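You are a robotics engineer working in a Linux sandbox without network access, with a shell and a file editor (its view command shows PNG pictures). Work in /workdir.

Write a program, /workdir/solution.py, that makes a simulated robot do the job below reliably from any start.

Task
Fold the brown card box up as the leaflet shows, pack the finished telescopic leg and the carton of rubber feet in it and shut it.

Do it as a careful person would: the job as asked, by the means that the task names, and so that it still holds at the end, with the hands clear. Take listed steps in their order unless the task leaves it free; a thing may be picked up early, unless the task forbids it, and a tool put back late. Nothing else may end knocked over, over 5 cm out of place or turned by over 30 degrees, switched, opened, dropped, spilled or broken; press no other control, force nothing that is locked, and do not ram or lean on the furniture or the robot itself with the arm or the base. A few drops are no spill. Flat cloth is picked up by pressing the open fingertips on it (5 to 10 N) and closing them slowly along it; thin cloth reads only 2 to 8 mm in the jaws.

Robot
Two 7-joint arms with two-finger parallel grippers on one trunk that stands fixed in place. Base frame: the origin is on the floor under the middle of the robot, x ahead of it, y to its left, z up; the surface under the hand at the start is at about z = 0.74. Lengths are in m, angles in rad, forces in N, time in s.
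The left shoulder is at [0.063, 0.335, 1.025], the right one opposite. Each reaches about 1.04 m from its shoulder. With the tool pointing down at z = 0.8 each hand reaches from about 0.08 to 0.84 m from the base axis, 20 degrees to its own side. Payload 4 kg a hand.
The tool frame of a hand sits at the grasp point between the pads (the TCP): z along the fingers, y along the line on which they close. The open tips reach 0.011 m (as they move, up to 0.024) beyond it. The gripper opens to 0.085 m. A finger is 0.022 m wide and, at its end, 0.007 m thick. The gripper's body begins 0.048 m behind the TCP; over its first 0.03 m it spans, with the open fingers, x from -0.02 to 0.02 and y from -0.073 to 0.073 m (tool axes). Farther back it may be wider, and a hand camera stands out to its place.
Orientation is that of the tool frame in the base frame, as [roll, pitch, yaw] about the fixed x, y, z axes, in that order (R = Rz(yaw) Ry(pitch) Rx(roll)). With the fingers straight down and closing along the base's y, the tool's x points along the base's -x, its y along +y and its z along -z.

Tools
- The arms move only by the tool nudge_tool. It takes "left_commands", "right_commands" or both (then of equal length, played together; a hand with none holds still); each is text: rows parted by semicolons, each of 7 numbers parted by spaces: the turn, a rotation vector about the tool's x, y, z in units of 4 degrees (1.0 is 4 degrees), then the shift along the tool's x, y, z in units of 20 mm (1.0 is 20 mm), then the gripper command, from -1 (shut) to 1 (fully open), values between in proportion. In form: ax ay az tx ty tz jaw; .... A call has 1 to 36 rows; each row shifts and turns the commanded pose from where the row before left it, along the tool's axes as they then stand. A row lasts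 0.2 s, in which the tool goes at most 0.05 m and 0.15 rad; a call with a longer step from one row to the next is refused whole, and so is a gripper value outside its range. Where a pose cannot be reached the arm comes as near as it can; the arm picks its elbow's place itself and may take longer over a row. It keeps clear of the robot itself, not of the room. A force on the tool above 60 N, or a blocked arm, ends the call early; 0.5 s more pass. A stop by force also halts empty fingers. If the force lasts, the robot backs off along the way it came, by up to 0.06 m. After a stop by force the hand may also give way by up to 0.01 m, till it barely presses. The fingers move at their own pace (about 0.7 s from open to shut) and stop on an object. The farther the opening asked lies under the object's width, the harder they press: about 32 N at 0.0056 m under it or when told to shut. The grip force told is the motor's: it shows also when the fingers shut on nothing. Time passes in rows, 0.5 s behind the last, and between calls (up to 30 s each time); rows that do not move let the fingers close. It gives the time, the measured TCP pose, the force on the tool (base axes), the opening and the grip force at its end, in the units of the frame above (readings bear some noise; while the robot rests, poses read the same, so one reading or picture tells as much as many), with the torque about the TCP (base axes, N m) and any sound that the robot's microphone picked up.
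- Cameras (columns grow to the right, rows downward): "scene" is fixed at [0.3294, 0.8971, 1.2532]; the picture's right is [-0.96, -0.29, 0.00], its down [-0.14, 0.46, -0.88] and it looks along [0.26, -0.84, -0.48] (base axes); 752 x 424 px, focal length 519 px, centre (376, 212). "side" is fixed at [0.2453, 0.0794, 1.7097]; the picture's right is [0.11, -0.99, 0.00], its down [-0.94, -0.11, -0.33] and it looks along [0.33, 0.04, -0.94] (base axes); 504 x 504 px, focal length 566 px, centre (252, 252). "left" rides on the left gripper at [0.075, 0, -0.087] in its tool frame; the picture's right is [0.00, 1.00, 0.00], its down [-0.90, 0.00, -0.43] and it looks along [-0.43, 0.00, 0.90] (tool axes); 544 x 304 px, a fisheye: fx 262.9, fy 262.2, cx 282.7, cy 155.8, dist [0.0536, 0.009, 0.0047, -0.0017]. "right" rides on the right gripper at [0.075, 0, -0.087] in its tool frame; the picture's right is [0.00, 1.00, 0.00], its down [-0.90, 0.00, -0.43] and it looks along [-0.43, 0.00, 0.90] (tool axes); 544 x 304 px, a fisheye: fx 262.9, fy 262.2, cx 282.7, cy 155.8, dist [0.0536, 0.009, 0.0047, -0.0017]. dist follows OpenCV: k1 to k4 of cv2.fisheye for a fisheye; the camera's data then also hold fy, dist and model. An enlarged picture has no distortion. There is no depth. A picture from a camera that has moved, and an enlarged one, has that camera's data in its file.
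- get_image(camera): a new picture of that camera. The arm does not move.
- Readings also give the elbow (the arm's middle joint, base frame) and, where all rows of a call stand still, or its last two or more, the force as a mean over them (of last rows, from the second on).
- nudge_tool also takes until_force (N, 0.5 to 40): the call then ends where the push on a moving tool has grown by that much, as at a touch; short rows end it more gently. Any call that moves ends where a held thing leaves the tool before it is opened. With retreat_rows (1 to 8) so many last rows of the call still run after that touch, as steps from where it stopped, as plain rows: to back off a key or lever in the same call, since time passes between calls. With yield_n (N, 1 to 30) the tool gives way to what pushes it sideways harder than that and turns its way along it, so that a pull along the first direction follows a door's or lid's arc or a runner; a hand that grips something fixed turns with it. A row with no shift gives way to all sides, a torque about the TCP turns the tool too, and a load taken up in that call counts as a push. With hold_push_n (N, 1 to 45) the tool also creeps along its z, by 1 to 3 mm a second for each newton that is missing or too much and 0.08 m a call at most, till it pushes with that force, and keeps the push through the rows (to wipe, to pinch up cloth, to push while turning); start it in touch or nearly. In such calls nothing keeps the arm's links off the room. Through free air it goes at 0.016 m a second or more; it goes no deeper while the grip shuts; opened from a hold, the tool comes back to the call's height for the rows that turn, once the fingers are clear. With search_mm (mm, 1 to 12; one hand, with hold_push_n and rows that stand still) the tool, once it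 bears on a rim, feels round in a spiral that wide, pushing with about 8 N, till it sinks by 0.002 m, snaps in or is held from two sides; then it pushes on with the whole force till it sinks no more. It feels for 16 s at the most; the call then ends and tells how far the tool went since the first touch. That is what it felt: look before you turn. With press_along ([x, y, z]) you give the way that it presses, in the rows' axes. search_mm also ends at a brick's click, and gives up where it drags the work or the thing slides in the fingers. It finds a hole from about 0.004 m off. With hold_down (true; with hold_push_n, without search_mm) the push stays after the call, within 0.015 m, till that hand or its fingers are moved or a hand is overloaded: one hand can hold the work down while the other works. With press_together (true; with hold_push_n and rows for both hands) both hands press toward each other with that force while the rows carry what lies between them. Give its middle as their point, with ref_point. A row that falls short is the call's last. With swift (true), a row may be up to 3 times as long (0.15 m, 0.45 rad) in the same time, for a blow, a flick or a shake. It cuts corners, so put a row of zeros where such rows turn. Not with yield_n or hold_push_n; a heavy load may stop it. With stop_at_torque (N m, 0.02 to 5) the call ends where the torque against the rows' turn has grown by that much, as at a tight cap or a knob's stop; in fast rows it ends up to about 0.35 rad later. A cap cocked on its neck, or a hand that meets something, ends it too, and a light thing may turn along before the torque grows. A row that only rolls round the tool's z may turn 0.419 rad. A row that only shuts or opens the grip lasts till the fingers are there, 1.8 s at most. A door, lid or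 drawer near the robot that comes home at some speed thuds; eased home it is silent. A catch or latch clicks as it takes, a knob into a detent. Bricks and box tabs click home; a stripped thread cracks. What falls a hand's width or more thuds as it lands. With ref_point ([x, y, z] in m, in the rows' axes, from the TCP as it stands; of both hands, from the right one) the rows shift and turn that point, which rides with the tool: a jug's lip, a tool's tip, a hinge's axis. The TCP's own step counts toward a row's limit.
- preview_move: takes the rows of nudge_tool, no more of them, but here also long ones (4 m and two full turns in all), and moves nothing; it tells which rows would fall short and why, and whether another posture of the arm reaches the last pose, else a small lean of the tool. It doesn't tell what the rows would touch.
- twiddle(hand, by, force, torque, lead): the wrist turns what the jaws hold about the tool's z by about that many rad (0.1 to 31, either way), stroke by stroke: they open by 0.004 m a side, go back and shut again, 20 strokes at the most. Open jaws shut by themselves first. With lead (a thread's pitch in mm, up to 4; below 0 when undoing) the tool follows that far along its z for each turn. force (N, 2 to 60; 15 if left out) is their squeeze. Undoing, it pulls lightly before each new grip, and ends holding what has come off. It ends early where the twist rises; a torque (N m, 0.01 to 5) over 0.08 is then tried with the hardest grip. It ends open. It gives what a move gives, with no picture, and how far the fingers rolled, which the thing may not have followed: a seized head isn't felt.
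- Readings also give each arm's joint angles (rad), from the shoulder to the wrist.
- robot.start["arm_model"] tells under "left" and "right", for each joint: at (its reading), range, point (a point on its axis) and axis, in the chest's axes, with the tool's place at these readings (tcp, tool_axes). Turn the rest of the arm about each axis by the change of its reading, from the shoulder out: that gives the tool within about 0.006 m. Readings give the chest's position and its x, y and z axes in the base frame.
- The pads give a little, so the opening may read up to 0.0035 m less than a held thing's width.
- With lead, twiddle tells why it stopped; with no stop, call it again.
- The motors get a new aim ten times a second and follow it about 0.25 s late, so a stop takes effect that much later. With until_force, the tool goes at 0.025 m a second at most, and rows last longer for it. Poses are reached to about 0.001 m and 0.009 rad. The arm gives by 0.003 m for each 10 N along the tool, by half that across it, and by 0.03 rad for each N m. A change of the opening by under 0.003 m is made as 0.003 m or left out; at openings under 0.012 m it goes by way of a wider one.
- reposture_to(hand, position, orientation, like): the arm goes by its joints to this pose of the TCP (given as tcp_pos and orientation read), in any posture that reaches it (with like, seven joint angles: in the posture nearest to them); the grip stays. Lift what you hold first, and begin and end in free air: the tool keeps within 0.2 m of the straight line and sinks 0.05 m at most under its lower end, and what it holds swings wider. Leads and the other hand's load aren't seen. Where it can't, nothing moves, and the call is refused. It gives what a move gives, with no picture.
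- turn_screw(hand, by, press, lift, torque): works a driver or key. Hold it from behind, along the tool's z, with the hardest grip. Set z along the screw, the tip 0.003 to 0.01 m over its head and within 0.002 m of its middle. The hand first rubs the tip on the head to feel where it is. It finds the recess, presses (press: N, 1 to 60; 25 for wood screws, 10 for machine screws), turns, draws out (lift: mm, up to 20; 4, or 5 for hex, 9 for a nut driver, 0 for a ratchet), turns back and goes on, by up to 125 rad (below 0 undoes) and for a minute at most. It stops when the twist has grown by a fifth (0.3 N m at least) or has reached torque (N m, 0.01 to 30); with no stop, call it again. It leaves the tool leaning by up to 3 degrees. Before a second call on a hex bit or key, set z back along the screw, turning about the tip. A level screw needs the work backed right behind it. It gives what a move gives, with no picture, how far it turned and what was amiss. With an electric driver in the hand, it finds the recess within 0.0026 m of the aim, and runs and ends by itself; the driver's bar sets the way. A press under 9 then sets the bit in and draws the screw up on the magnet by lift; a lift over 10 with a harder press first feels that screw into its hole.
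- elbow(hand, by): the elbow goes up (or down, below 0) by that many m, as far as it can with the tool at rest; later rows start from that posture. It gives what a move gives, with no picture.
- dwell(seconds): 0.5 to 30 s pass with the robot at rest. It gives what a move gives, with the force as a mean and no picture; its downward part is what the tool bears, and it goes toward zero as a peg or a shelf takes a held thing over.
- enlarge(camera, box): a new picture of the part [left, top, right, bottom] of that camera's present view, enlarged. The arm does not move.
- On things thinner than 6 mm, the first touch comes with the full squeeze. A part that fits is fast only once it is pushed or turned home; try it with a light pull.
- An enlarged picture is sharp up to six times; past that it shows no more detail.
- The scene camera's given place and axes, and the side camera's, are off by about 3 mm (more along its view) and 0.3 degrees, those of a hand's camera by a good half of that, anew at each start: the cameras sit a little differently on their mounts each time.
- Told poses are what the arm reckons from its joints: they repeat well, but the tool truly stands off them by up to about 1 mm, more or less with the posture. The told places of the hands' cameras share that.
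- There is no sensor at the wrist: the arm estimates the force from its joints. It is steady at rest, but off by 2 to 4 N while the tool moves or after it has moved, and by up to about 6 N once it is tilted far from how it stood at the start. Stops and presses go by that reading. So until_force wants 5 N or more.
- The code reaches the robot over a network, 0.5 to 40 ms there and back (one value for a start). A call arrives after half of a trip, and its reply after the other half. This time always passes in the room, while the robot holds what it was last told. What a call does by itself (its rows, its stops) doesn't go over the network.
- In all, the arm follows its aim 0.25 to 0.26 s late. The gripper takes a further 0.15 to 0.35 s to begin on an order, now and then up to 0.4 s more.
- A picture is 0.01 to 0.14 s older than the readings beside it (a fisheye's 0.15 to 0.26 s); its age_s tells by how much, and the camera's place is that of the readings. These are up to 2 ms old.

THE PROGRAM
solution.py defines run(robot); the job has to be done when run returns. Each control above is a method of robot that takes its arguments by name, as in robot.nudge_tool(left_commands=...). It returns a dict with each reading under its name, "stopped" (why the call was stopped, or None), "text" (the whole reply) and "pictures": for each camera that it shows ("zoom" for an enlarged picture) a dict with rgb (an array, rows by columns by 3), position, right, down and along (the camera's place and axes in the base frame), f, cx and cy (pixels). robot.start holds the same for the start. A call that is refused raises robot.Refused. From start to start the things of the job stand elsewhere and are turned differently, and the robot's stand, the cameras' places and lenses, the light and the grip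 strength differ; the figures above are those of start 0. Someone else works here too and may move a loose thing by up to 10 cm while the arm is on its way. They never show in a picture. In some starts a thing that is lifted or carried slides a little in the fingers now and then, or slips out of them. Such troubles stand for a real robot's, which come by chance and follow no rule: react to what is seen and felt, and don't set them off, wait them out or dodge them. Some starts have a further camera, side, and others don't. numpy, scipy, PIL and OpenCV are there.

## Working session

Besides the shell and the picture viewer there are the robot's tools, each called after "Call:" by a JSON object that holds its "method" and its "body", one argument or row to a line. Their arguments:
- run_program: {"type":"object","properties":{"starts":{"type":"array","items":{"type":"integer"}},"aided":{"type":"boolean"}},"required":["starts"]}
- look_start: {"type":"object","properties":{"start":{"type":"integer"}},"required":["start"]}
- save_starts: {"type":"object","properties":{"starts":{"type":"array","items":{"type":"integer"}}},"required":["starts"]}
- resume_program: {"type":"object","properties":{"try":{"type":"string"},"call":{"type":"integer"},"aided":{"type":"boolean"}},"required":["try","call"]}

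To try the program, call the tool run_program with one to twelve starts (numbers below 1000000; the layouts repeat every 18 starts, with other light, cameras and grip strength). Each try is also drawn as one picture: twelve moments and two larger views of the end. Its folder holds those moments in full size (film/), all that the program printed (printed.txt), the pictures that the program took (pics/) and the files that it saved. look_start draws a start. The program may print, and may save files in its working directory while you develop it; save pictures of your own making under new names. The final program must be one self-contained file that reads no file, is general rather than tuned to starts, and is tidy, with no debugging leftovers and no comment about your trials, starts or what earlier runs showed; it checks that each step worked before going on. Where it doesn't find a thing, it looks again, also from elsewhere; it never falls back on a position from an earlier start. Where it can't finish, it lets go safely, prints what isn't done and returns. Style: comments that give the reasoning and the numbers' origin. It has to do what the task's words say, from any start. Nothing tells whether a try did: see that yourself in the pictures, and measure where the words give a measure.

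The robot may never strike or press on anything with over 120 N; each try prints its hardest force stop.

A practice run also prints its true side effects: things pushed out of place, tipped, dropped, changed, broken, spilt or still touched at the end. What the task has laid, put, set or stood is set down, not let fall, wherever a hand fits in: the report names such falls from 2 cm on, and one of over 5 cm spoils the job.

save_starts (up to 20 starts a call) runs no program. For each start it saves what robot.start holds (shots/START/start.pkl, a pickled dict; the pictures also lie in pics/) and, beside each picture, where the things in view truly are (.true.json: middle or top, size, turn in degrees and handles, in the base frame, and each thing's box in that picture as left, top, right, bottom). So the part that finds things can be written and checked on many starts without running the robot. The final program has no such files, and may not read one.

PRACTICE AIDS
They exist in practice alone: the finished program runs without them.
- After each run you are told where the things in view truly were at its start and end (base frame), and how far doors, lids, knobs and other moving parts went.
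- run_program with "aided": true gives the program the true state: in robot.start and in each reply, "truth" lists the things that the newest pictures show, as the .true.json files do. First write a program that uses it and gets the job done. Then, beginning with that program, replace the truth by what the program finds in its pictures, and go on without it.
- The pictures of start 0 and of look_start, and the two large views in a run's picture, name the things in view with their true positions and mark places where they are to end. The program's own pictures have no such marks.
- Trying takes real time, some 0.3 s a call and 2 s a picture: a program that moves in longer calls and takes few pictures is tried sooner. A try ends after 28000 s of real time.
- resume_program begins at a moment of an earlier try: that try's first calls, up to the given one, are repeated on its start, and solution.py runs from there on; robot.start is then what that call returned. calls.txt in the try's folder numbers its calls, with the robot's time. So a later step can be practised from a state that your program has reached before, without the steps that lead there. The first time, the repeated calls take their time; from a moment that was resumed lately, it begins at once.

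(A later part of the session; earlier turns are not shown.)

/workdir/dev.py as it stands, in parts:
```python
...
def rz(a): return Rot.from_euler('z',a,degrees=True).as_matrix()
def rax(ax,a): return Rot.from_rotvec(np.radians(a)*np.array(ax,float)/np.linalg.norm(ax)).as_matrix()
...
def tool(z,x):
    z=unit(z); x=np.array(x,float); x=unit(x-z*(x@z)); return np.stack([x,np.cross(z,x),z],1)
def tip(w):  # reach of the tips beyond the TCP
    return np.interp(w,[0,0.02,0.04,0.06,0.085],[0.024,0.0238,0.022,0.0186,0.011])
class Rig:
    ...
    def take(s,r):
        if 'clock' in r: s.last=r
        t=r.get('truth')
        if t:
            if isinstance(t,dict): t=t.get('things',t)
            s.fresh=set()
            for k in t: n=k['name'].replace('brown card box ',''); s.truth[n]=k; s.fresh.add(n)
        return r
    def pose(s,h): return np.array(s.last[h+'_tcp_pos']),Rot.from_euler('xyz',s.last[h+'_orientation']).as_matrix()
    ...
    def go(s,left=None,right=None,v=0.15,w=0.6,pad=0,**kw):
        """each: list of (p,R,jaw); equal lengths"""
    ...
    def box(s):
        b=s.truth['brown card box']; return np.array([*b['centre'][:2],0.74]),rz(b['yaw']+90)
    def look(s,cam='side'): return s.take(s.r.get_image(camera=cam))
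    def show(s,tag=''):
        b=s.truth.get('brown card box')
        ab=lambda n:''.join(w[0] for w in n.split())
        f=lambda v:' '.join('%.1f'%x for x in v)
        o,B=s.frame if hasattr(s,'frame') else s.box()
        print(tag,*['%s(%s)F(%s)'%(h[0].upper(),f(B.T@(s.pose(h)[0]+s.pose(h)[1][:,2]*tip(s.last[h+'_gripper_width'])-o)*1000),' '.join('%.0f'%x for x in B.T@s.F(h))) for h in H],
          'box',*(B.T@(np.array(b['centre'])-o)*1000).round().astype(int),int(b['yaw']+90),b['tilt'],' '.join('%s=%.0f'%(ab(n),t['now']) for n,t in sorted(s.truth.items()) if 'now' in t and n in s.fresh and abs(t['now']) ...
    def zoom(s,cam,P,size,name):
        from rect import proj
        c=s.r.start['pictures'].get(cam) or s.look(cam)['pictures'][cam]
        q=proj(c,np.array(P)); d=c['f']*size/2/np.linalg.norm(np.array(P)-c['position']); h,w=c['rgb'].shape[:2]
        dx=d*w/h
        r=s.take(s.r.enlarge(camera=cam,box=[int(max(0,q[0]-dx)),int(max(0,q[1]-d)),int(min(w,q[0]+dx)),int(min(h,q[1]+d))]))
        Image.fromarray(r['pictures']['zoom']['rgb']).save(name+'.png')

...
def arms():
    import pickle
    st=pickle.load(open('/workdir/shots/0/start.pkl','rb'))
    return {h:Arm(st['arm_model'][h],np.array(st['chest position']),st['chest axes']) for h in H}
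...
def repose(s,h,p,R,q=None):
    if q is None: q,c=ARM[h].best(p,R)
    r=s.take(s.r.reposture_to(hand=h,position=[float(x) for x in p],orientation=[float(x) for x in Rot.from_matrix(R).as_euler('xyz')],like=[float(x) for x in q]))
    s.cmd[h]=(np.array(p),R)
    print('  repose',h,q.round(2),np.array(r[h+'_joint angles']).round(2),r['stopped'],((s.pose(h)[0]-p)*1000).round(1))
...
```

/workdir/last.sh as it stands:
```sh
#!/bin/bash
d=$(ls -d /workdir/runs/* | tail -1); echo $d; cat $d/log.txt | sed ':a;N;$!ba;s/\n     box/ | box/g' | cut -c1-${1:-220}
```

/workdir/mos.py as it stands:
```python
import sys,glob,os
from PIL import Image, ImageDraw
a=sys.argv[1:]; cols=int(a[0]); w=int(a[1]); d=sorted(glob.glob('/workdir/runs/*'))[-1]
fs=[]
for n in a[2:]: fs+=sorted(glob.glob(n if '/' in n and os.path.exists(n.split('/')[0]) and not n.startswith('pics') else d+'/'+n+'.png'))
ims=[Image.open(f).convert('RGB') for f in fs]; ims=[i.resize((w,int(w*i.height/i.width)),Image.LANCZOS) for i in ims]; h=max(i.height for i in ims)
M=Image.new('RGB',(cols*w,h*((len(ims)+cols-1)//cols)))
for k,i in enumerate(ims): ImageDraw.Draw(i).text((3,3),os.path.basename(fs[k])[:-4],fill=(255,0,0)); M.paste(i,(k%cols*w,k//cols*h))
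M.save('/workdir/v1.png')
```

```bash
cd /workdir
cat > solution.py <<'E'
import sys; sys.path.insert(0,'/workdir')
from dev import *
def run(robot):
    g=Rig(robot)
    o,B=g.frame=g.box(); W=lambda u,v,z:o+B@np.array([u,v,z])/1000
    U,V,Z=B.T
    DL=tool(-Z,V); DR=tool(rax(U,20)@-Z,-V)
    g.repose('left',W(0,170,200),DL); g.repose('right',W(0,-60,200),DR)
    g.go(left=(W(0,170,34),DL,-1),right=(W(0,-50,40),DR,-1))
    g.go(left=(W(0,170,10),DL),until_force=6,v=0.01)
    g.go(left=(g.cmd['left'][0]+[0,0,0.0003],DL))
    g.go(right=(W(0,-50,10),DR),until_force=8,v=0.01)
    g.go(right=(None,None),pad=4,hold_push_n=25,hold_down=True,press_along=list(DR.T@-Z)); g.show('press')
    g.go(left=(g.cmd['left'][0]-0.02*V,DL),until_force=5,v=0.01); g.show('edge'); p=g.pose('left')[0]
    L=0.0535; hinge=p-V*L+Z*0.0012
    P=lambda a:(hinge+rax(U,a)@(V*(L-0.0055)-Z*0.0012),DL)
    g.go(left=P(0),v=0.02); g.show('push')
    for a in range(20,101,20):
        g.go(left=[P(b) for b in range(a-15,a+1,5)],v=0.04); g.show('arc%d'%a)
    g.go(left=[(g.cmd['left'][0]+Z*0.015,DL),(W(0,150,85),DL),(W(0,150,24+35),DL)]); g.show('off')
    for v,t in [(110,0),(110,20),(100,0),(95,0),(90,0),(90,20),(90,0),(80,0),(75,0)]:
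        g.go(left=(W(0,v,24+35),DL),v=0.05); g.show('v%d'%v)
        if t: g.take(robot.dwell(seconds=t)); g.show('   dwell')
        g.go(left=(W(0,150,24+35),DL),v=0.05); g.show('   free')
    g.go(left=[(W(0,150,90),DL),(W(0,40,90),DL),(W(0,40,24+35),DL)]); g.show('in')
    for v in [84,90,95,100,110]:
        g.go(left=(W(0,v,24+35),DL),v=0.05); g.show('v%d'%v)
        g.go(left=(W(0,50,24+35),DL),v=0.05); g.show('   free')
    g.zoom('scene',W(0,100,30),0.2,'b')
    g.go(left=(W(0,50,150),DL),right=(W(0,-50,150),DR)); g.show('end')
E
```

```text
(no output)
```

Call:
{"method": "run_program", "body": {
  "starts": [8],
  "aided": true
}}

```text
start 8: the program ran to its end; ended at 137 s after 48 calls; force stops 0; side effects: none; picture: runs/009_start8/film.png
truly, at the start (base frame, m): brown card box middle [0.463, 0.151, 0.741], turned -81.0 degrees; finished telescopic leg middle [0.431, -0.073, 0.76], turned 3.0 degrees; brown card box inside top [0.465, 0.151, 0.743], turned -81.0 degrees; carton of rubber feet middle [0.43, -0.136, 0.76], turned 3.0 degrees; brown card box left back ear middle [0.535, 0.287, 0.741], turned to 0.0 degrees (shut 90.0, open 0.0); brown card box left side middle [0.444, 0.273, 0.741], turned to 0.0 degrees (shut 90.0, open 0.0); order board middle [0.439, -0.105, 0.752], turned -87.0 degrees; brown card box left lid wing middle [0.628, 0.289, 0.741], turned to 0.0 degrees (shut 90.0, open 0.0); brown card box left front ear middle [0.353, 0.258, 0.741], turned to -0.0 degrees (shut 90.0, open 0.0); brown card box back wall middle [0.555, 0.165, 0.741], turned to -0.0 degrees (shut 90.0, open 0.0); brown card box right side middle [0.482, 0.029, 0.741], turned to 0.0 degrees (shut 90.0, open 0.0); brown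 card box lid middle [0.642, 0.179, 0.741], turned to -0.0 degrees (shut 90.0, open 0.0); brown card box right back ear middle [0.573, 0.043, 0.741], turned to 0.0 degrees (shut 90.0, open 0.0); brown card box right front ear middle [0.39, 0.015, 0.741], turned to -0.0 degrees (shut 90.0, open 0.0); brown card box front wall middle [0.371, 0.137, 0.741], turned to -0.0 degrees (shut 90.0, open 0.0); brown card box lid flap middle [0.724, 0.191, 0.741], turned to 0.0 degrees (shut 90.0, open 0.0)
truly, at the end (base frame, m): brown card box middle [0.465, 0.153, 0.742], turned -81.0 degrees; finished telescopic leg middle [0.431, -0.073, 0.76], turned 3.0 degrees; brown card box inside top [0.466, 0.153, 0.743], turned -81.0 degrees; carton of rubber feet middle [0.43, -0.136, 0.76], turned 3.0 degrees; brown card box right side middle [0.484, 0.031, 0.742], turned to 0.1 degrees (shut 90.0, open 0.0); brown card box left side middle [0.446, 0.274, 0.745], turned to 6.8 degrees (shut 90.0, open 0.0); brown card box front wall middle [0.372, 0.138, 0.742], turned to 0.0 degrees (shut 90.0, open 0.0); brown card box back wall middle [0.557, 0.167, 0.742], turned to 0.0 degrees (shut 90.0, open 0.0); brown card box right front ear middle [0.392, 0.017, 0.742], turned to 0.0 degrees (shut 90.0, open 0.0); brown card box right back ear middle [0.575, 0.045, 0.742], turned to 0.1 degrees (shut 90.0, open 0.0); brown card box left front ear middle [0.354, 0.26, 0.745], turned to -0.0 degrees (shut 90.0, open 0.0); brown card box wall top middle [0.343, 0.134, 0.742], turned to -0.0 degrees (shut 90.0, open 0.0); brown card box left back ear middle [0.537, 0.288, 0.745], turned to 0.0 degrees (shut 90.0, open 0.0); brown card box inner wall middle [0.314, 0.129, 0.742], turned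 to -0.0 degrees (shut 90.0, open 0.0); brown card box lid middle [0.644, 0.181, 0.742], turned to -0.0 degrees (shut 90.0, open 0.0); brown card box right lid wing middle [0.664, 0.071, 0.742], turned to 0.0 degrees (shut 90.0, open 0.0)
truly, parts that move: brown card box left back ear turns from 90 (shut) to 0 (open) degrees: 0 at the start, 0 to 0 on the way, 0 at the end; brown card box left side turns from 90 (shut) to 0 (open) degrees: 0 at the start, 0 to 17.1 on the way, 6.8 at the end; brown card box left lid wing turns from 90 (shut) to 0 (open) degrees: 0 at the start, 0 to 0 on the way, -0 at the end; brown card box left front ear turns from 90 (shut) to 0 (open) degrees: -0 at the start, -0 to -0 on the way, -0 at the end; brown card box back wall turns from 90 (shut) to 0 (open) degrees: -0 at the start, -0 to 0.1 on the way, 0 at the end; brown card box right side turns from 90 (shut) to 0 (open) degrees: 0 at the start, 0 to 0.1 on the way, 0.1 at the end; brown card box lid turns from 90 (shut) to 0 (open) degrees: -0 at the start, -0.1 to -0 on the way, -0 at the end; brown card box right back ear turns from 90 (shut) to 0 (open) degrees: 0 at the start, 0 to 0.1 on the way, 0.1 at the end
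```

```bash
cd /workdir; ./last.sh | grep -v -e STOP -e repose | sed 's/R(.*box/box/'
```

```text
/workdir/runs/009_start8
press L(-0.4 170.2 0.0)F(0 1 -2) box 0 1 1 9 0 
edge L(-0.3 160.6 0.5)F(1 1 0) box 0 1 1 9 0 
push L(-0.1 160.5 0.3)F(-1 9 2) box 0 1 1 9 0 
arc20 L(-0.2 158.3 16.1)F(2 11 -1) box 1 1 1 9 0 ls=17
arc40 L(-0.3 144.6 31.5)F(0 -1 0) box 1 1 1 9 0 ls=7
arc60 L(-0.3 132.2 42.5)F(1 -2 -0) box 1 1 1 9 0 ls=7
arc80 L(-0.7 116.3 48.4)F(1 2 -0) box 1 1 1 9 0 ls=7
arc100 L(-0.3 99.4 49.0)F(-0 -1 0) box 1 1 1 9 0 ls=7
off L(-0.0 150.0 35.0)F(2 -1 1) box 1 1 1 9 0 ls=7
v110 L(-0.4 109.4 35.4)F(1 -1 0) box 1 1 1 9 0 ls=7
   free L(-0.8 149.5 35.0)F(-1 -1 0) box 1 1 1 9 0 ls=7
v110 L(-0.3 109.9 35.5)F(1 -0 1) box 1 1 1 9 0 ls=7
   dwell L(-0.6 110.0 35.3)F(0 0 1) box 1 2 1 9 0 ls=7
   free L(-0.2 150.2 34.6)F(1 -1 0) box 2 2 1 9 0 ls=7
v100 L(-0.6 99.6 34.9)F(1 2 0) box 2 2 1 9 0 ls=7
   free L(-0.3 149.6 34.8)F(1 -1 0) box 2 2 1 9 0 ls=7
v95 L(-0.3 94.9 35.4)F(-0 -0 0) box 2 2 1 9 0 ls=7
   free L(-0.1 149.7 34.8)F(1 -2 1) box 2 2 1 9 0 ls=7
v90 L(-0.7 90.0 35.5)F(1 0 -1) box 2 2 1 9 0 ls=7
   free L(0.2 149.9 35.3)F(-1 -1 -0) box 2 2 1 9 0 ls=7
v90 L(-0.2 89.7 35.6)F(1 1 -0) box 2 2 1 9 0 ls=7
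   dwell L(-0.7 89.5 34.9)F(1 -0 -1) box 2 2 1 9 0 ls=7
   free L(0.2 149.8 35.1)F(-1 -1 -1) box 2 2 1 9 0 ls=7
v90 L(-0.6 89.5 34.7)F(1 1 -0) box 2 3 1 9 0 ls=7
   free L(-0.1 150.0 34.6)F(1 0 -2) box 2 3 1 9 0 ls=7
v80 L(-0.8 79.3 35.2)F(1 -0 0) box 2 3 1 9 0 ls=7
   free L(-0.5 149.5 35.1)F(-0 -2 -0) box 2 3 1 9 0 ls=7
v75 L(-0.9 74.5 35.1)F(-1 -0 -1) box 2 3 1 9 0 ls=7
   free L(0.3 149.8 34.6)F(-1 -1 -1) box 2 3 1 9 0 ls=7
in L(-1.1 39.9 35.0)F(0 0 -2) box 2 3 1 9 0 ls=7
v84 L(-0.5 84.2 35.0)F(-0 -1 -1) box 2 3 1 9 0 ls=7
   free L(-0.5 49.6 35.2)F(-1 1 1) box 2 3 1 9 0 ls=7
v90 L(0.1 90.2 35.5)F(-1 -1 -0) box 2 3 1 9 0 ls=7
   free L(-0.8 49.5 34.9)F(-1 0 -1) box 2 3 1 9 0 ls=7
v95 L(-0.5 95.1 35.3)F(1 -3 -1) box 2 3 1 9 0 ls=7
   free L(-0.7 49.9 35.3)F(0 -1 -1) box 2 3 1 9 0 ls=7
v100 L(-0.2 99.9 35.6)F(-0 0 -1) box 2 3 1 9 0 ls=7
   free L(-0.5 49.7 34.9)F(1 2 0) box 2 3 1 9 0 ls=7
v110 L(-0.3 109.8 35.5)F(-2 -1 0) box 2 3 1 9 0 ls=7
   free L(-0.9 49.9 35.7)F(0 0 0) box 2 3 1 9 0 ls=7
end L(-0.1 50.7 126.3)F(-0 -2 -0) box 2 2 2 9 0 ls=7
```

```bash
cd /workdir; sed -i "s/'%s=%.0f'%(ab(n)/'%s=%.1f'%(ab(n)/" dev.py; cat > solution.py <<'E'
import sys; sys.path.insert(0,'/workdir')
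from dev import *
def run(robot):
    g=Rig(robot)
    o,B=g.frame=g.box(); W=lambda u,v,z:o+B@np.array([u,v,z])/1000
    U,V,Z=B.T
    DL=tool(-Z,V); DR=tool(rax(U,20)@-Z,-V)
    g.repose('left',W(0,170,200),DL); g.repose('right',W(0,-60,200),DR)
    g.go(left=(W(0,170,34),DL,-1),right=(W(0,-50,40),DR,-1))
    g.go(right=(W(0,-50,10),DR),until_force=8,v=0.01)
    g.go(right=(None,None),pad=4,hold_push_n=25,hold_down=True,press_along=list(DR.T@-Z)); g.show('press')
    for rep in range(2):
        g.go(left=(W(0,170,34),DL))
        g.go(left=(W(0,170,10),DL),until_force=6,v=0.01)
        g.go(left=(g.cmd['left'][0]+[0,0,0.0003],DL))
        g.go(left=(g.cmd['left'][0]-0.02*V,DL),until_force=5,v=0.01); g.show('edge'); p=g.pose('left')[0]
        L=0.0535
        if rep==0: hinge=p-V*L+Z*0.0012; a0=0
        else: a0=g.truth['left side']['now']
        c=V*(L-0.0055)-Z*0.0012; drop=Z*L*np.sin(np.radians(a0))*0.7
        P=lambda a:(hinge+rax(U,a)@c-drop,DL)
        g.go(left=P(a0),v=0.02); g.show('push')
        for a in (range(4,45,4) if rep==0 else range(20,101,10)):
            g.go(left=P(a),v=0.04); q=B.T@(g.pose('left')[0]-hinge)*1000; g.show('arc%d ang %.1f r %.1f'%(a,np.degrees(np.arctan2(q[2],q[1])),np.hypot(q[1],q[2])))
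        g.go(left=[(g.cmd['left'][0]+Z*0.015,DL),(W(0,170,85),DL)]); g.show('off')
    for v,t in [(110,0),(110,20),(100,0),(95,0),(90,0),(90,20),(90,0),(80,0),(75,0)]:
        if g.truth['left side']['now']<50: break
        g.go(left=(W(0,150,24+35),DL),v=0.05)
        g.go(left=(W(0,v,24+35),DL),v=0.05); g.show('v%d'%v)
        if t: g.take(robot.dwell(seconds=t)); g.show('   dwell')
        g.go(left=(W(0,150,24+35),DL),v=0.05); g.show('   free')
    g.go(left=(W(0,170,150),DL),right=(W(0,-50,150),DR)); g.show('end')
E
```

```text
(no output)
```

Call:
{"method": "run_program", "body": {
  "starts": [8],
  "aided": true
}}

```text
start 8: the program ran to its end; ended at 65 s after 38 calls; force stops 0; side effects: none; picture: runs/010_start8/film.png
truly, at the start (base frame, m): brown card box middle [0.463, 0.151, 0.741], turned -81.0 degrees; finished telescopic leg middle [0.431, -0.073, 0.76], turned 3.0 degrees; brown card box inside top [0.465, 0.151, 0.743], turned -81.0 degrees; carton of rubber feet middle [0.43, -0.136, 0.76], turned 3.0 degrees; brown card box left back ear middle [0.535, 0.287, 0.741], turned to 0.0 degrees (shut 90.0, open 0.0); brown card box left side middle [0.444, 0.273, 0.741], turned to 0.0 degrees (shut 90.0, open 0.0); order board middle [0.439, -0.105, 0.752], turned -87.0 degrees; brown card box left lid wing middle [0.628, 0.289, 0.741], turned to 0.0 degrees (shut 90.0, open 0.0); brown card box left front ear middle [0.353, 0.258, 0.741], turned to -0.0 degrees (shut 90.0, open 0.0); brown card box back wall middle [0.555, 0.165, 0.741], turned to -0.0 degrees (shut 90.0, open 0.0); brown card box right side middle [0.482, 0.029, 0.741], turned to 0.0 degrees (shut 90.0, open 0.0); brown card box lid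 middle [0.642, 0.179, 0.741], turned to -0.0 degrees (shut 90.0, open 0.0); brown card box right back ear middle [0.573, 0.043, 0.741], turned to 0.0 degrees (shut 90.0, open 0.0); brown card box right front ear middle [0.39, 0.015, 0.741], turned to -0.0 degrees (shut 90.0, open 0.0); brown card box front wall middle [0.371, 0.137, 0.741], turned to -0.0 degrees (shut 90.0, open 0.0); brown card box lid flap middle [0.724, 0.191, 0.741], turned to 0.0 degrees (shut 90.0, open 0.0)
truly, at the end (base frame, m): brown card box middle [0.464, 0.152, 0.742], turned -81.0 degrees; finished telescopic leg middle [0.431, -0.073, 0.76], turned 3.0 degrees; brown card box inside top [0.466, 0.152, 0.743], turned -81.0 degrees; carton of rubber feet middle [0.43, -0.136, 0.76], turned 3.0 degrees; brown card box left side middle [0.446, 0.264, 0.762], turned to 49.0 degrees (shut 90.0, open 0.0); brown card box right side middle [0.483, 0.03, 0.742], turned to 0.1 degrees (shut 90.0, open 0.0); brown card box left front ear middle [0.355, 0.25, 0.761], turned to -0.0 degrees (shut 90.0, open 0.0); brown card box front wall middle [0.372, 0.137, 0.742], turned to 0.0 degrees (shut 90.0, open 0.0); brown card box left back ear middle [0.538, 0.278, 0.762], turned to 0.0 degrees (shut 90.0, open 0.0); brown card box back wall middle [0.556, 0.166, 0.742], turned to -0.0 degrees (shut 90.0, open 0.0); brown card box right front ear middle [0.392, 0.016, 0.742], turned to 0.0 degrees (shut 90.0, open 0.0); brown card box right back ear middle [0.575, 0.044, 0.742], turned to 0.1 degrees (shut 90.0, open 0.0); brown card box wall top middle [0.342, 0.133, 0.742], turned to -0.0 degrees (shut 90.0, open 0.0); brown card box inner wall middle [0.313, 0.128, 0.742], turned to -0.0 degrees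 (shut 90.0, open 0.0); brown card box lid middle [0.643, 0.18, 0.741], turned to 0.0 degrees (shut 90.0, open 0.0); brown card box right lid wing middle [0.663, 0.07, 0.742], turned to 0.0 degrees (shut 90.0, open 0.0)
truly, parts that move: brown card box left back ear turns from 90 (shut) to 0 (open) degrees: 0 at the start, 0 to 0.1 on the way, 0 at the end; brown card box left side turns from 90 (shut) to 0 (open) degrees: 0 at the start, 0 to 101.4 on the way, 49 at the end; brown card box left lid wing turns from 90 (shut) to 0 (open) degrees: 0 at the start, 0 to 0 on the way, -0 at the end; brown card box left front ear turns from 90 (shut) to 0 (open) degrees: -0 at the start, -0 to -0 on the way, -0 at the end; brown card box back wall turns from 90 (shut) to 0 (open) degrees: -0 at the start, -0 to 0.1 on the way, -0 at the end; brown card box right side turns from 90 (shut) to 0 (open) degrees: 0 at the start, 0 to 0.1 on the way, 0.1 at the end; brown card box lid turns from 90 (shut) to 0 (open) degrees: -0 at the start, -0 to -0 on the way, 0 at the end; brown card box right back ear turns from 90 (shut) to 0 (open) degrees: 0 at the start, 0 to 0.1 on the way, 0.1 at the end
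```

```bash
cd /workdir; ./last.sh | grep -v -e STOP -e repose | sed 's/R(.*box/box/'
```

```text
/workdir/runs/010_start8
press L(-0.7 169.5 10.1)F(-1 0 -0) box 0 1 1 9 0 
edge L(0.2 160.8 0.0)F(0 3 -1) box 1 1 1 9 0 
push L(0.1 160.7 0.0)F(-0 10 0) box 1 1 1 9 0 
arc4 ang 1.6 r 53.3 L(0.1 160.8 2.7)F(1 9 -1) box 1 1 1 9 0 ls=2.8
arc8 ang 5.4 r 53.0 L(0.1 160.3 6.2)F(1 10 -1) box 1 1 1 9 0 ls=6.6
arc12 ang 8.5 r 53.0 L(0.2 160.0 9.0)F(2 8 -0) box 1 1 1 9 0 ls=9.6
arc16 ang 12.2 r 53.0 L(0.1 159.3 12.4)F(1 10 -0) box 1 1 1 9 0 ls=13.4
arc20 ang 16.2 r 52.8 L(0.0 158.3 15.9)F(2 8 -1) box 1 1 1 9 0 ls=17.2
arc24 ang 20.5 r 52.9 L(0.2 157.1 19.7)F(2 10 -0) box 1 1 1 9 0 ls=21.5
arc28 ang 23.9 r 52.8 L(-0.1 155.8 22.6)F(1 11 -2) box 1 1 1 9 0 ls=24.9
arc32 ang 30.2 r 48.0 L(-0.1 148.7 25.3)F(-1 -0 -2) box 1 1 1 9 0 ls=5.8
arc36 ang 35.2 r 47.7 L(-0.1 146.2 28.7)F(-1 -1 0) box 1 1 1 9 0 ls=5.8
arc40 ang 38.6 r 48.3 L(-0.1 145.0 31.3)F(-2 -1 0) box 1 1 1 9 0 ls=5.8
arc44 ang 42.4 r 47.9 L(-0.2 142.6 33.5)F(3 -1 0) box 1 1 1 9 0 ls=5.8
off L(0.1 170.0 61.0)F(-1 -2 -1) box 1 1 1 9 0 ls=5.8
edge L(-0.2 161.0 0.2)F(-1 1 -1) box 1 1 1 9 0 ls=6.1
push L(-0.5 160.6 0.9)F(-0 10 -1) box 1 1 1 9 0 ls=6.8
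arc20 ang 12.4 r 51.8 L(-0.4 158.2 12.3)F(-1 9 -0) box 1 1 1 9 0 ls=19.6
arc30 ang 21.4 r 51.1 L(-0.4 155.1 19.8)F(1 9 -1) box 1 1 1 9 0 ls=28.2
arc40 ang 31.9 r 49.9 L(-0.3 149.9 27.6)F(0 7 3) box 1 1 1 9 0 ls=38.6
arc50 ang 42.4 r 47.7 L(0.5 142.6 33.4)F(-0 7 1) box 1 1 1 9 0 ls=50.4
arc60 ang 54.0 r 45.8 L(0.4 134.3 38.2)F(0 3 1) box 1 1 1 9 0 ls=61.7
arc70 ang 64.9 r 45.1 L(0.4 126.5 42.0)F(-0 4 0) box 1 1 1 9 0 ls=71.0
arc80 ang 76.4 r 44.3 L(0.4 117.8 44.3)F(-1 2 -0) box 1 1 1 9 0 ls=80.8
arc90 ang 87.1 r 44.2 L(0.2 109.6 45.3)F(0 2 -2) box 1 1 1 9 0 ls=90.0
arc100 ang 99.0 r 44.0 L(0.3 100.5 44.7)F(-2 4 0) box 1 1 1 9 0 ls=101.4
off L(0.5 170.4 61.1)F(1 -0 1) box 1 1 1 9 0 ls=49.0
end L(0.8 170.6 125.5)F(-0 1 -2) box 1 1 2 9 0 ls=49.0
```

```bash
cd /workdir; cat > solution.py <<'E'
import sys; sys.path.insert(0,'/workdir')
from dev import *
def run(robot):
    g=Rig(robot); g.look()
    o,B=g.frame=g.box(); W=lambda u,v,z:o+B@np.array([u,v,z])/1000
    U,V,Z=B.T
    DL=tool(-Z,V)
    hinge=W(0,96.5,1.5)
    P=lambda a:(hinge+rax(U,a)@(V*0.038-Z*0.0015)+V*0.011+Z*0.024,DL)
    g.go(left=(W(0,160,24+25),DL))
    for a,t in [(100,0),(100,5),(100,30),(100,0),(100,0),(120,0),(140,0),(140,30),(160,0),(160,0),(170,0),(178,0),(178,10)]:
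        g.go(left=[P(b) for b in list(range(90,a,10))+[a]],v=0.08); g.show('to%d'%a)
        if t: g.take(robot.dwell(seconds=t)); g.show('   dwell%d'%t)
        g.go(left=[P(b) for b in list(range(90,a,10))[::-1]]+[(W(0,160,24+25),DL)],v=0.08); g.show('   free')
    g.take(robot.dwell(seconds=30)); g.show('   dwell')
E
tail -3 runs/010_start8/calls.txt
```

```text
36 62.3 s nudge_tool
37 63.6 s nudge_tool
38 65.1 s nudge_tool
```

Call:
{"method": "resume_program", "body": {
  "try": "010_start8",
  "call": 37,
  "aided": true
}}

```text
start 8: the program ran to its end; ended at 231 s after 33 calls; force stops 0; side effects: spares box is still touched; picture: runs/011_start8/film.png
truly, at the start (base frame, m): brown card box middle [0.463, 0.151, 0.741], turned -81.0 degrees; finished telescopic leg middle [0.431, -0.073, 0.76], turned 3.0 degrees; brown card box inside top [0.465, 0.151, 0.743], turned -81.0 degrees; carton of rubber feet middle [0.43, -0.136, 0.76], turned 3.0 degrees; brown card box left back ear middle [0.535, 0.287, 0.741], turned to 0.0 degrees (shut 90.0, open 0.0); brown card box left side middle [0.444, 0.273, 0.741], turned to 0.0 degrees (shut 90.0, open 0.0); order board middle [0.439, -0.105, 0.752], turned -87.0 degrees; brown card box left lid wing middle [0.628, 0.289, 0.741], turned to 0.0 degrees (shut 90.0, open 0.0); brown card box left front ear middle [0.353, 0.258, 0.741], turned to -0.0 degrees (shut 90.0, open 0.0); brown card box back wall middle [0.555, 0.165, 0.741], turned to -0.0 degrees (shut 90.0, open 0.0); brown card box right side middle [0.482, 0.029, 0.741], turned to 0.0 degrees (shut 90.0, open 0.0); brown card box lid middle [0.642, 0.179, 0.741], turned to -0.0 degrees (shut 90.0, open 0.0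); brown card box right back ear middle [0.573, 0.043, 0.741], turned to 0.0 degrees (shut 90.0, open 0.0); brown card box right front ear middle [0.39, 0.015, 0.741], turned to -0.0 degrees (shut 90.0, open 0.0); brown card box front wall middle [0.371, 0.137, 0.741], turned to -0.0 degrees (shut 90.0, open 0.0); brown card box lid flap middle [0.724, 0.191, 0.741], turned to 0.0 degrees (shut 90.0, open 0.0)
truly, at the end (base frame, m): brown card box middle [0.467, 0.153, 0.741], turned -81.0 degrees; finished telescopic leg middle [0.431, -0.073, 0.76], turned 3.0 degrees; brown card box inside top [0.469, 0.153, 0.743], turned -81.0 degrees; carton of rubber feet middle [0.43, -0.136, 0.76], turned 3.0 degrees; brown card box left side middle [0.452, 0.246, 0.768], turned to 96.4 degrees (shut 90.0, open 0.0); brown card box right side middle [0.486, 0.031, 0.742], turned to 0.2 degrees (shut 90.0, open 0.0); brown card box left front ear middle [0.366, 0.253, 0.77], turned to -45.0 degrees (shut 90.0, open 0.0); brown card box left back ear middle [0.532, 0.279, 0.77], turned to -45.0 degrees (shut 90.0, open 0.0); brown card box back wall middle [0.559, 0.167, 0.741], turned to 0.1 degrees (shut 90.0, open 0.0); brown card box front wall middle [0.375, 0.139, 0.742], turned to 0.0 degrees (shut 90.0, open 0.0); brown card box right back ear middle [0.577, 0.046, 0.742], turned to 0.1 degrees (shut 90.0, open 0.0); brown card box right front ear middle [0.394, 0.017, 0.742], turned to 0.0 degrees (shut 90.0, open 0.0); brown card box wall top middle [0.345, 0.134, 0.742], turned to -0.0 degrees (shut 90.0, open 0.0); brown card box inner wall middle [0.316, 0.13, 0.742], turned to -0.0 degrees (shut 90.0, open 0.0); brown card box lid middle [0.646, 0.181, 0.742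], turned to -0.1 degrees (shut 90.0, open 0.0); brown card box right lid wing middle [0.666, 0.071, 0.742], turned to 0.0 degrees (shut 90.0, open 0.0)
truly, parts that move: brown card box left back ear turns from 90 (shut) to 0 (open) degrees: 0 at the start, -78.9 to 0.1 on the way, -45 at the end; brown card box left side turns from 90 (shut) to 0 (open) degrees: 0 at the start, 0 to 161.5 on the way, 96.4 at the end; brown card box left lid wing turns from 90 (shut) to 0 (open) degrees: 0 at the start, 0 to 0 on the way, -0 at the end; brown card box left front ear turns from 90 (shut) to 0 (open) degrees: -0 at the start, -78.9 to -0 on the way, -45 at the end; brown card box back wall turns from 90 (shut) to 0 (open) degrees: -0 at the start, -0 to 0.1 on the way, 0.1 at the end; brown card box right side turns from 90 (shut) to 0 (open) degrees: 0 at the start, 0 to 0.2 on the way, 0.2 at the end; brown card box lid turns from 90 (shut) to 0 (open) degrees: -0 at the start, -0.1 to -0 on the way, -0.1 at the end; brown card box right back ear turns from 90 (shut) to 0 (open) degrees: 0 at the start, 0 to 0.1 on the way, 0.1 at the end
```

```bash
cd /workdir; ./last.sh | grep -v -e STOP -e repose | sed 's/R(.*box/box/'
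```

```text
/workdir/runs/011_start8
to100 L(0.0 103.2 38.6)F(-2 5 0) box 1 0 1 9 0 ls=98.3
   free L(-0.6 159.3 24.8)F(-1 -0 -2) box 1 0 1 9 0 ls=50.3
to100 L(-0.4 102.9 38.9)F(-2 2 -1) box 1 0 1 9 0 ls=99.0
   dwell5 L(-0.3 102.7 38.8)F(-2 1 -2) box 1 0 1 9 0 ls=99.3
   free L(-0.4 159.6 24.7)F(-2 -1 0) box 1 0 1 9 0 ls=56.0
to100 L(-0.2 102.9 38.3)F(-1 3 -0) box 1 0 1 9 0 ls=99.0
   dwell30 L(0.2 103.0 38.3)F(-1 3 -1) box 1 1 1 9 0 ls=99.0
   free L(-0.8 159.9 23.9)F(1 0 0) box 1 1 1 9 0 ls=56.7
to100 L(-0.2 102.6 38.2)F(-1 2 -1) box 1 1 1 9 0 ls=100.0
   free L(0.3 160.2 24.9)F(0 -0 -0) box 1 1 1 9 0 ls=56.8
to100 L(0.4 102.9 38.1)F(0 3 -1) box 1 1 1 9 0 ls=99.6
   free L(0.9 160.1 24.0)F(-1 -2 -0) box 1 1 1 9 0 ls=56.9
to120 L(0.6 90.6 34.5)F(1 2 -1) box 1 1 1 9 0 ls=119.2
   free L(0.5 159.6 24.3)F(-1 -2 1) box 1 1 1 9 0 ls=60.9
to140 L(0.4 81.5 27.8)F(-2 7 5) box 1 1 1 9 0 lbe=-3.0 lfe=-3.1 ls=136.6
   free L(0.2 160.0 24.4)F(2 -2 0) box 2 1 1 9 0 lbe=-1.0 lfe=-1.0 ls=68.5
to140 L(0.8 81.0 28.0)F(-1 9 4) box 2 1 1 9 0 lbe=-4.0 lfe=-4.0 ls=137.1
   dwell30 L(1.2 80.5 27.5)F(-0 8 3) box 2 1 1 9 0 lbe=-7.1 lfe=-7.1 ls=138.1
   free L(0.5 160.5 24.4)F(0 -0 1) box 2 1 1 9 0 lbe=-0.9 lfe=-0.9 ls=82.2
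to160 L(0.9 77.4 23.3)F(-4 12 20) box 2 1 1 9 0 lbe=-21.0 lfe=-21.0 ls=145.5
   free L(0.9 159.7 24.1)F(0 -2 -1) box 2 1 1 9 0 lbe=-9.6 lfe=-9.6 ls=83.8
to160 L(0.7 76.5 22.4)F(-3 11 16) box 2 1 1 9 0 lbe=-27.6 lfe=-27.6 ls=147.4
   free L(-0.2 160.0 24.1)F(1 0 0) box 2 1 1 9 0 lbe=-12.1 lfe=-12.1 ls=84.8
to170 L(0.7 75.0 19.9)F(-6 11 26) box 2 1 1 9 0 lbe=-41.7 lfe=-41.8 ls=151.8
   free L(0.4 159.7 24.0)F(-1 1 -1) box 2 1 1 9 0 lbe=-31.5 lfe=-31.5 ls=87.2
to178 L(0.7 72.1 14.1)F(-5 10 26) box 2 1 1 9 0 lbe=-78.5 lfe=-78.5 ls=161.4
   free L(0.2 159.6 24.1)F(-0 -1 1) box 2 1 1 9 0 lbe=-37.4 lfe=-37.4 ls=90.2
to178 L(0.9 72.2 14.1)F(-6 9 24) box 2 1 1 9 0 lbe=-78.8 lfe=-78.8 ls=161.4
   dwell10 L(1.2 72.1 14.0)F(-5 8 25) box 3 1 1 9 0 lbe=-78.9 lfe=-78.9 ls=161.5
   free L(0.3 159.5 24.1)F(-1 2 1) box 3 1 1 9 0 lbe=-45.0 lfe=-45.0 ls=96.4
   dwell L(0.6 159.4 24.3)F(-1 1 0) box 3 1 1 9 0 lbe=-45.0 lfe=-45.0 ls=96.4
```

```bash
cd /workdir
cat > steps.py <<'E'
from dev import *
HAND={1:'left',-1:'right'}
PIV={'left side':(0,96.5),'right side':(0,-96.5),'back wall':(66.5,0),'front wall':(-66.5,0)}
class Job(Rig):
    def see(s,pic=False):
        if pic: s.look()
        b=s.truth['brown card box']; a=np.radians(b['yaw']+90); c=np.array(b['centre'][:2])
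        m=[(PIV[n],s.truth[n]['pivot'][:2]) for n in PIV if n in s.fresh]+[((0,0),c)]
        if len(m)>=4:
            A=np.array([x[0] for x in m])/1000; Q=np.array([x[1] for x in m]); am,qm=A.mean(0),Q.mean(0); A=A-am; Q=Q-qm
            a=np.arctan2((A[:,0]*Q[:,1]-A[:,1]*Q[:,0]).sum(),(A*Q).sum()); c=qm-rz(np.degrees(a))[:2,:2]@am
        s.frame=(np.array([*c,0.74]),rz(np.degrees(a))); s.U,s.V,s.Z=s.frame[1].T
    def ang(s,n): return s.truth[n]['now']
    def W(s,u,v,z): return s.frame[0]+s.frame[1]@np.array([u,v,z])/1000
    def T(s,p,R,gap=0):
        """tip-centre pose in box frame (mm) -> TCP pose"""
        R=s.frame[1]@R; return (s.W(*p)-R[:,2]*tip(gap/1000),R,gap/42.5-1)
    def tipat(s,h):
        p,R=s.pose(h); return s.frame[1].T@(p+R[:,2]*tip(s.last[h+'_gripper_width'])-s.frame[0])*1000
    def mv(s,h,way,**k): return s.go(**{h:way},**k)
    def rel(s,h,d,**k): return s.mv(h,(s.cmd[h][0]+s.frame[1]@np.array(d)/1000,None),**k)
    def wait(s,t): s.take(s.r.dwell(seconds=t))
    def hold(s,h,u,v,R,n=25):
        s.mv(h,[s.T((u,v,90),R),s.T((u,v,14),R)])
        s.mv(h,s.T((u,v,-5),R),until_force=8,v=0.015)
        s.mv(h,(None,None),pad=4,hold_push_n=n,hold_down=True,press_along=list(s.cmd[h][1].T@[0,0,-1.]))
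    def up(s,h,z=110):
        p=s.tipat(h); s.rel(h,(0,0,max(0,z-p[2])))
X,Y,Z=np.eye(3)
def holdR(sg): return tool(rax(X,-20*sg)@-Z,sg*Y)
def side(g,sg):
    h=HAND[sg]; R=tool(-Z,sg*Y); name=h+' side'; L=53.5
    arc=lambda a,r,off=0:np.array([0,sg*(96.5+r*np.cos(np.radians(a))+off*np.sin(np.radians(a))),1.5+r*np.sin(np.radians(a))-off*np.cos(np.radians(a))])
    out=np.array([0,sg*11,0])
    for rep in range(3):
        g.mv(h,[g.T((0,sg*168,80),R),g.T((0,sg*168,8),R)])
        g.mv(h,g.T((0,sg*168,-6),R),until_force=6,v=0.01)
        g.rel(h,(0,0,0.3)); g.rel(h,(0,-sg*20,0),until_force=5,v=0.01); g.show('edge')
        a0=g.ang(name); p=g.tipat(h); d=p-arc(a0,L,1.2)
        if a0<4:
            g.mv(h,[g.T(arc(a,L-5.5,1.2)+d,R) for a in range(0,46,5)],v=0.04); g.show('pry')
            g.rel(h,(0,0,15))
        else:
            g.mv(h,[g.T(arc(a,L-5.5,1.2)+d,R) for a in [a0]+list(range(int(a0)+5,90,6))]+[g.T(arc(a,38,1.5)+out,R) for a in (100,110,120,128,135)],v=0.05); g.wait(5); g.show('fold')
            g.mv(h,[g.T(arc(a,38,1.5)+out,R) for a in (120,100,80,65)],v=0.08); g.show('free'); break
    g.up(h)
def ear(g,sg,e,phi=150):
    h=HAND[sg]; R=tool(-Z,X); G=62; z=18; r=45
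    def P(a,gap):
        a_=np.radians(a); cu=r*np.cos(a_)+1.5*np.sin(a_); cv=-r*np.sin(a_)+1.5*np.cos(a_)
        back=10*np.clip((100-a)/20,0,1)
        return g.T((e*(63.5+cu+11),sg*(96.5+cv+back+gap/2),z),R,gap)
    p0=P(-25,G); g.mv(h,[(p0[0]+[0,0,0.075],*p0[1:]),p0])
    g.mv(h,[P(a,G) for a in range(-10,91,10)],v=0.08); g.show('ear90')
    g.mv(h,[P(a,G) for a in range(100,121,10)],v=0.08); g.show('ear120')
    gap=lambda a:r*np.sin(np.radians(a))+3
    g.mv(h,[P(a,gap(a)) for a in np.linspace(125,phi,4)],v=0.04); g.wait(5); g.show('ear150')
    g.mv(h,[P(120,G)],v=0.05,pad=3)
    g.mv(h,[P(a,G) for a in range(110,60,-10)],v=0.08); g.up(h,80); g.show('free')
E
cat > solution.py <<'E'
import sys; sys.path.insert(0,'/workdir')
from steps import *
def run(robot):
    g=Job(robot); g.see()
    g.repose('left',*g.T((0,168,180),tool(-Z,Y))[:2]); g.repose('right',*g.T((0,-60,180),holdR(-1))[:2])
    g.hold('right',0,-45,holdR(-1)); g.see(); side(g,1)
    g.mv('right',[g.T((0,-45,90),holdR(-1)),g.T((0,-168,90),tool(-Z,-Y))])
    g.hold('left',0,45,holdR(1)); g.see(1); side(g,-1)
    for e in (-1,1): g.see(); ear(g,-1,e)
    g.zoom('scene',g.W(0,0,30),0.25,'a')
    g.mv('left',[g.T((0,45,90),holdR(1)),g.T((0,150,100),tool(-Z,X))])
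    g.hold('right',0,-30,holdR(-1))
    for e in (-1,1): g.see(); ear(g,1,e)
    g.see(1); g.zoom('scene',g.W(0,0,30),0.25,'b'); g.show('end')
E
```

```text
(no output)
```

Call:
{"method": "run_program", "body": {
  "starts": [8],
  "aided": true
}}

```text
start 8: the program ran to its end; ended at 182 s after 82 calls; force stops 0; side effects: spares box is still touched; picture: runs/012_start8/film.png
truly, at the start (base frame, m): brown card box middle [0.463, 0.151, 0.741], turned -81.0 degrees; finished telescopic leg middle [0.431, -0.073, 0.76], turned 3.0 degrees; brown card box inside top [0.465, 0.151, 0.743], turned -81.0 degrees; carton of rubber feet middle [0.43, -0.136, 0.76], turned 3.0 degrees; brown card box left back ear middle [0.535, 0.287, 0.741], turned to 0.0 degrees (shut 90.0, open 0.0); brown card box left side middle [0.444, 0.273, 0.741], turned to 0.0 degrees (shut 90.0, open 0.0); order board middle [0.439, -0.105, 0.752], turned -87.0 degrees; brown card box left lid wing middle [0.628, 0.289, 0.741], turned to 0.0 degrees (shut 90.0, open 0.0); brown card box left front ear middle [0.353, 0.258, 0.741], turned to -0.0 degrees (shut 90.0, open 0.0); brown card box back wall middle [0.555, 0.165, 0.741], turned to -0.0 degrees (shut 90.0, open 0.0); brown card box right side middle [0.482, 0.029, 0.741], turned to 0.0 degrees (shut 90.0, open 0.0); brown card box lid middle [0.642, 0.179, 0.741], turned to -0.0 degrees (shut 90.0, open 0.0); brown card box right back ear middle [0.573, 0.043, 0.741], turned to 0.0 degrees (shut 90.0, open 0.0); brown card box right front ear middle [0.39, 0.015, 0.741], turned to -0.0 degrees (shut 90.0, open 0.0); brown card box front wall middle [0.371, 0.137, 0.741], turned to -0.0 degrees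 (shut 90.0, open 0.0); brown card box lid flap middle [0.724, 0.191, 0.741], turned to 0.0 degrees (shut 90.0, open 0.0)
truly, at the end (base frame, m): brown card box middle [0.467, 0.154, 0.741], turned -81.0 degrees; finished telescopic leg middle [0.431, -0.074, 0.76], turned 3.0 degrees; brown card box inside top [0.469, 0.154, 0.743], turned -81.0 degrees; carton of rubber feet middle [0.43, -0.136, 0.76], turned 3.0 degrees; brown card box left back ear middle [0.52, 0.236, 0.774], turned to 87.2 degrees (shut 90.0, open 0.0); brown card box right side middle [0.486, 0.032, 0.742], turned to 0.1 degrees (shut 90.0, open 0.0); brown card box back wall middle [0.56, 0.168, 0.741], turned to 0.1 degrees (shut 90.0, open 0.0); brown card box front wall middle [0.375, 0.14, 0.742], turned to 0.0 degrees (shut 90.0, open 0.0); brown card box left side middle [0.452, 0.255, 0.768], turned to 78.0 degrees (shut 90.0, open 0.0); brown card box right back ear middle [0.577, 0.046, 0.742], turned to 0.1 degrees (shut 90.0, open 0.0); brown card box right front ear middle [0.394, 0.019, 0.742], turned to -0.0 degrees (shut 90.0, open 0.0); brown card box left front ear middle [0.392, 0.217, 0.774], turned to 85.8 degrees (shut 90.0, open 0.0); brown card box wall top middle [0.345, 0.136, 0.742], turned to -0.0 degrees (shut 90.0, open 0.0); brown card box left lid wing middle [0.633, 0.292, 0.742], turned to 0.0 degrees (shut 90.0, open 0.0); brown card box inner wall middle [0.316, 0.131, 0.742], turned to -0.0 degrees (shut 90.0, open 0.0); brown card box lid middle [0.647, 0.181, 0.742], turned to -0.1 degrees (shut 90.0, open 0.0)
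truly, parts that move: brown card box left back ear turns from 90 (shut) to 0 (open) degrees: 0 at the start, -0.1 to 149.7 on the way, 87.2 at the end; brown card box left side turns from 90 (shut) to 0 (open) degrees: 0 at the start, 0 to 134.1 on the way, 78 at the end; brown card box left lid wing turns from 90 (shut) to 0 (open) degrees: 0 at the start, 0 to 0 on the way, 0 at the end; brown card box left front ear turns from 90 (shut) to 0 (open) degrees: -0 at the start, -0 to 148 on the way, 85.8 at the end; brown card box back wall turns from 90 (shut) to 0 (open) degrees: -0 at the start, -0 to 0.1 on the way, 0.1 at the end; brown card box right side turns from 90 (shut) to 0 (open) degrees: 0 at the start, 0 to 0.1 on the way, 0.1 at the end; brown card box lid turns from 90 (shut) to 0 (open) degrees: -0 at the start, -0.1 to -0 on the way, -0.1 at the end; brown card box right back ear turns from 90 (shut) to 0 (open) degrees: 0 at the start, 0 to 0.1 on the way, 0.1 at the end
```

```bash
cd /workdir; ./last.sh | grep -v -e "the force on the tool ch" -e repose; python3 mos.py 2 700 a b
```

```text
/workdir/runs/012_start8
edge L(-0.3 160.4 0.7)F(-2 0 -2) R(0.7 -45.4 5.8)F(-8 -6 24) box 0 0 1 9 0 
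pry L(-0.1 147.0 36.0)F(1 9 4) R(0.8 -45.4 5.8)F(-8 -6 24) box 0 0 1 9 0 ls=42.2
edge L(0.4 158.6 0.4)F(-1 2 1) R(1.2 -45.3 6.0)F(-7 -5 24) box 0 0 1 9 0 ls=15.9
fold L(0.5 82.5 29.3)F(-0 1 -1) R(1.4 -45.2 6.0)F(-7 -5 24) box 0 0 1 9 0 ls=134.1
free L(-0.6 125.4 34.9)F(-1 -2 1) R(1.5 -45.2 6.0)F(-7 -5 24) box 1 1 1 9 0 ls=77.6
edge L(0.7 44.6 6.1)F(-6 3 24) R(-0.8 -160.7 0.3)F(-0 -2 -2) box 0 0 1 9 0 ls=77.5
pry L(0.8 44.6 6.1)F(-6 3 24) R(-0.4 -142.6 34.4)F(-0 0 -1) box 0 0 1 9 0 ls=77.5
edge L(0.9 44.6 6.1)F(-6 3 24) R(0.7 -160.8 0.5)F(0 -0 0) box 1 -1 1 9 0 ls=77.5
pry L(1.0 44.6 6.1)F(-5 3 24) R(0.5 -142.1 34.2)F(1 -1 -1) box 1 -1 1 9 0 ls=77.5
edge L(1.1 44.6 6.1)F(-5 3 24) R(-0.3 -160.9 -0.1)F(-1 -1 -1) box 1 -1 1 9 0 ls=77.5
pry L(1.1 44.6 6.1)F(-5 3 24) R(0.2 -141.5 34.7)F(-0 -2 -1) box 1 -1 1 9 0 ls=77.5
ear90 L(0.1 44.7 5.9)F(-5 3 24) R(-76.5 -87.1 17.6)F(0 -2 -1) box 0 0 1 9 0 ls=77.5
ear120 L(0.2 44.7 5.9)F(-5 3 24) R(-53.0 -87.6 18.7)F(-0 0 -1) box 0 0 1 9 0 ls=77.5
ear150 L(0.3 44.7 5.9)F(-5 3 24) R(-36.1 -85.5 18.3)F(0 -0 -0) box 0 0 1 9 0 ls=77.5
free L(0.3 44.6 6.0)F(-5 3 24) R(-91.3 -96.4 80.6)F(1 -1 -1) box 0 0 1 9 0 ls=77.5
ear90 L(0.4 44.5 6.0)F(-5 3 24) R(75.7 -87.8 17.9)F(0 -1 -1) box 0 0 1 9 0 ls=77.5
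ear120 L(0.4 44.5 6.0)F(-4 2 24) R(53.3 -88.2 17.5)F(1 -1 -1) box 0 0 1 9 0 ls=77.5
ear150 L(0.5 44.5 6.0)F(-4 2 24) R(36.1 -85.7 17.3)F(1 -0 -1) box 0 0 1 9 0 ls=77.5
free L(0.6 44.5 6.0)F(-5 2 23) R(90.6 -96.3 80.7)F(-0 -1 -2) box 0 0 1 9 0 ls=77.5
ear90 L(-76.2 87.3 17.7)F(-1 -1 -2) R(0.9 -30.5 5.9)F(-8 -6 26) box 1 1 1 9 0 lfe=88.4 ls=87.8
ear120 L(-53.1 88.1 17.9)F(-2 -1 2) R(1.0 -30.5 5.9)F(-8 -6 26) box 1 1 1 9 0 lfe=117.6 ls=82.8
ear150 L(-35.9 85.6 17.4)F(-1 1 -2) R(2.4 -29.9 5.8)F(-6 -4 25) box 2 1 1 8 0 lfe=147.5 ls=89.9
free L(-90.2 95.7 78.5)F(-1 1 -0) R(2.5 -29.8 5.8)F(-6 -4 25) box 2 1 1 8 0 lfe=85.9 ls=77.8
ear90 L(77.1 87.8 17.1)F(0 2 0) R(1.0 -30.7 5.8)F(-6 -4 25) box 0 0 1 8 0 lbe=88.9 lfe=85.9 ls=88.7
ear120 L(54.3 88.0 16.9)F(1 -1 1) R(1.0 -30.7 5.8)F(-6 -4 25) box 0 0 1 9 0 lbe=118.3 lfe=85.9 ls=83.9
ear150 L(37.3 85.9 16.9)F(1 -1 0) R(1.1 -30.6 5.8)F(-5 -3 25) box 0 0 1 9 0 lbe=149.7 lfe=85.9 ls=88.6
free L(92.1 96.2 80.0)F(-1 -1 1) R(1.4 -30.5 5.9)F(-5 -3 24) box 0 0 1 9 0 lbe=87.2 lfe=85.8 ls=78.0
end L(92.2 95.6 80.0)F(-1 -1 1) R(1.0 -30.6 5.9)F(-5 -3 24) box 0 0 1 9 0 lbe=87.2 lfe=85.8 ls=78.0
```

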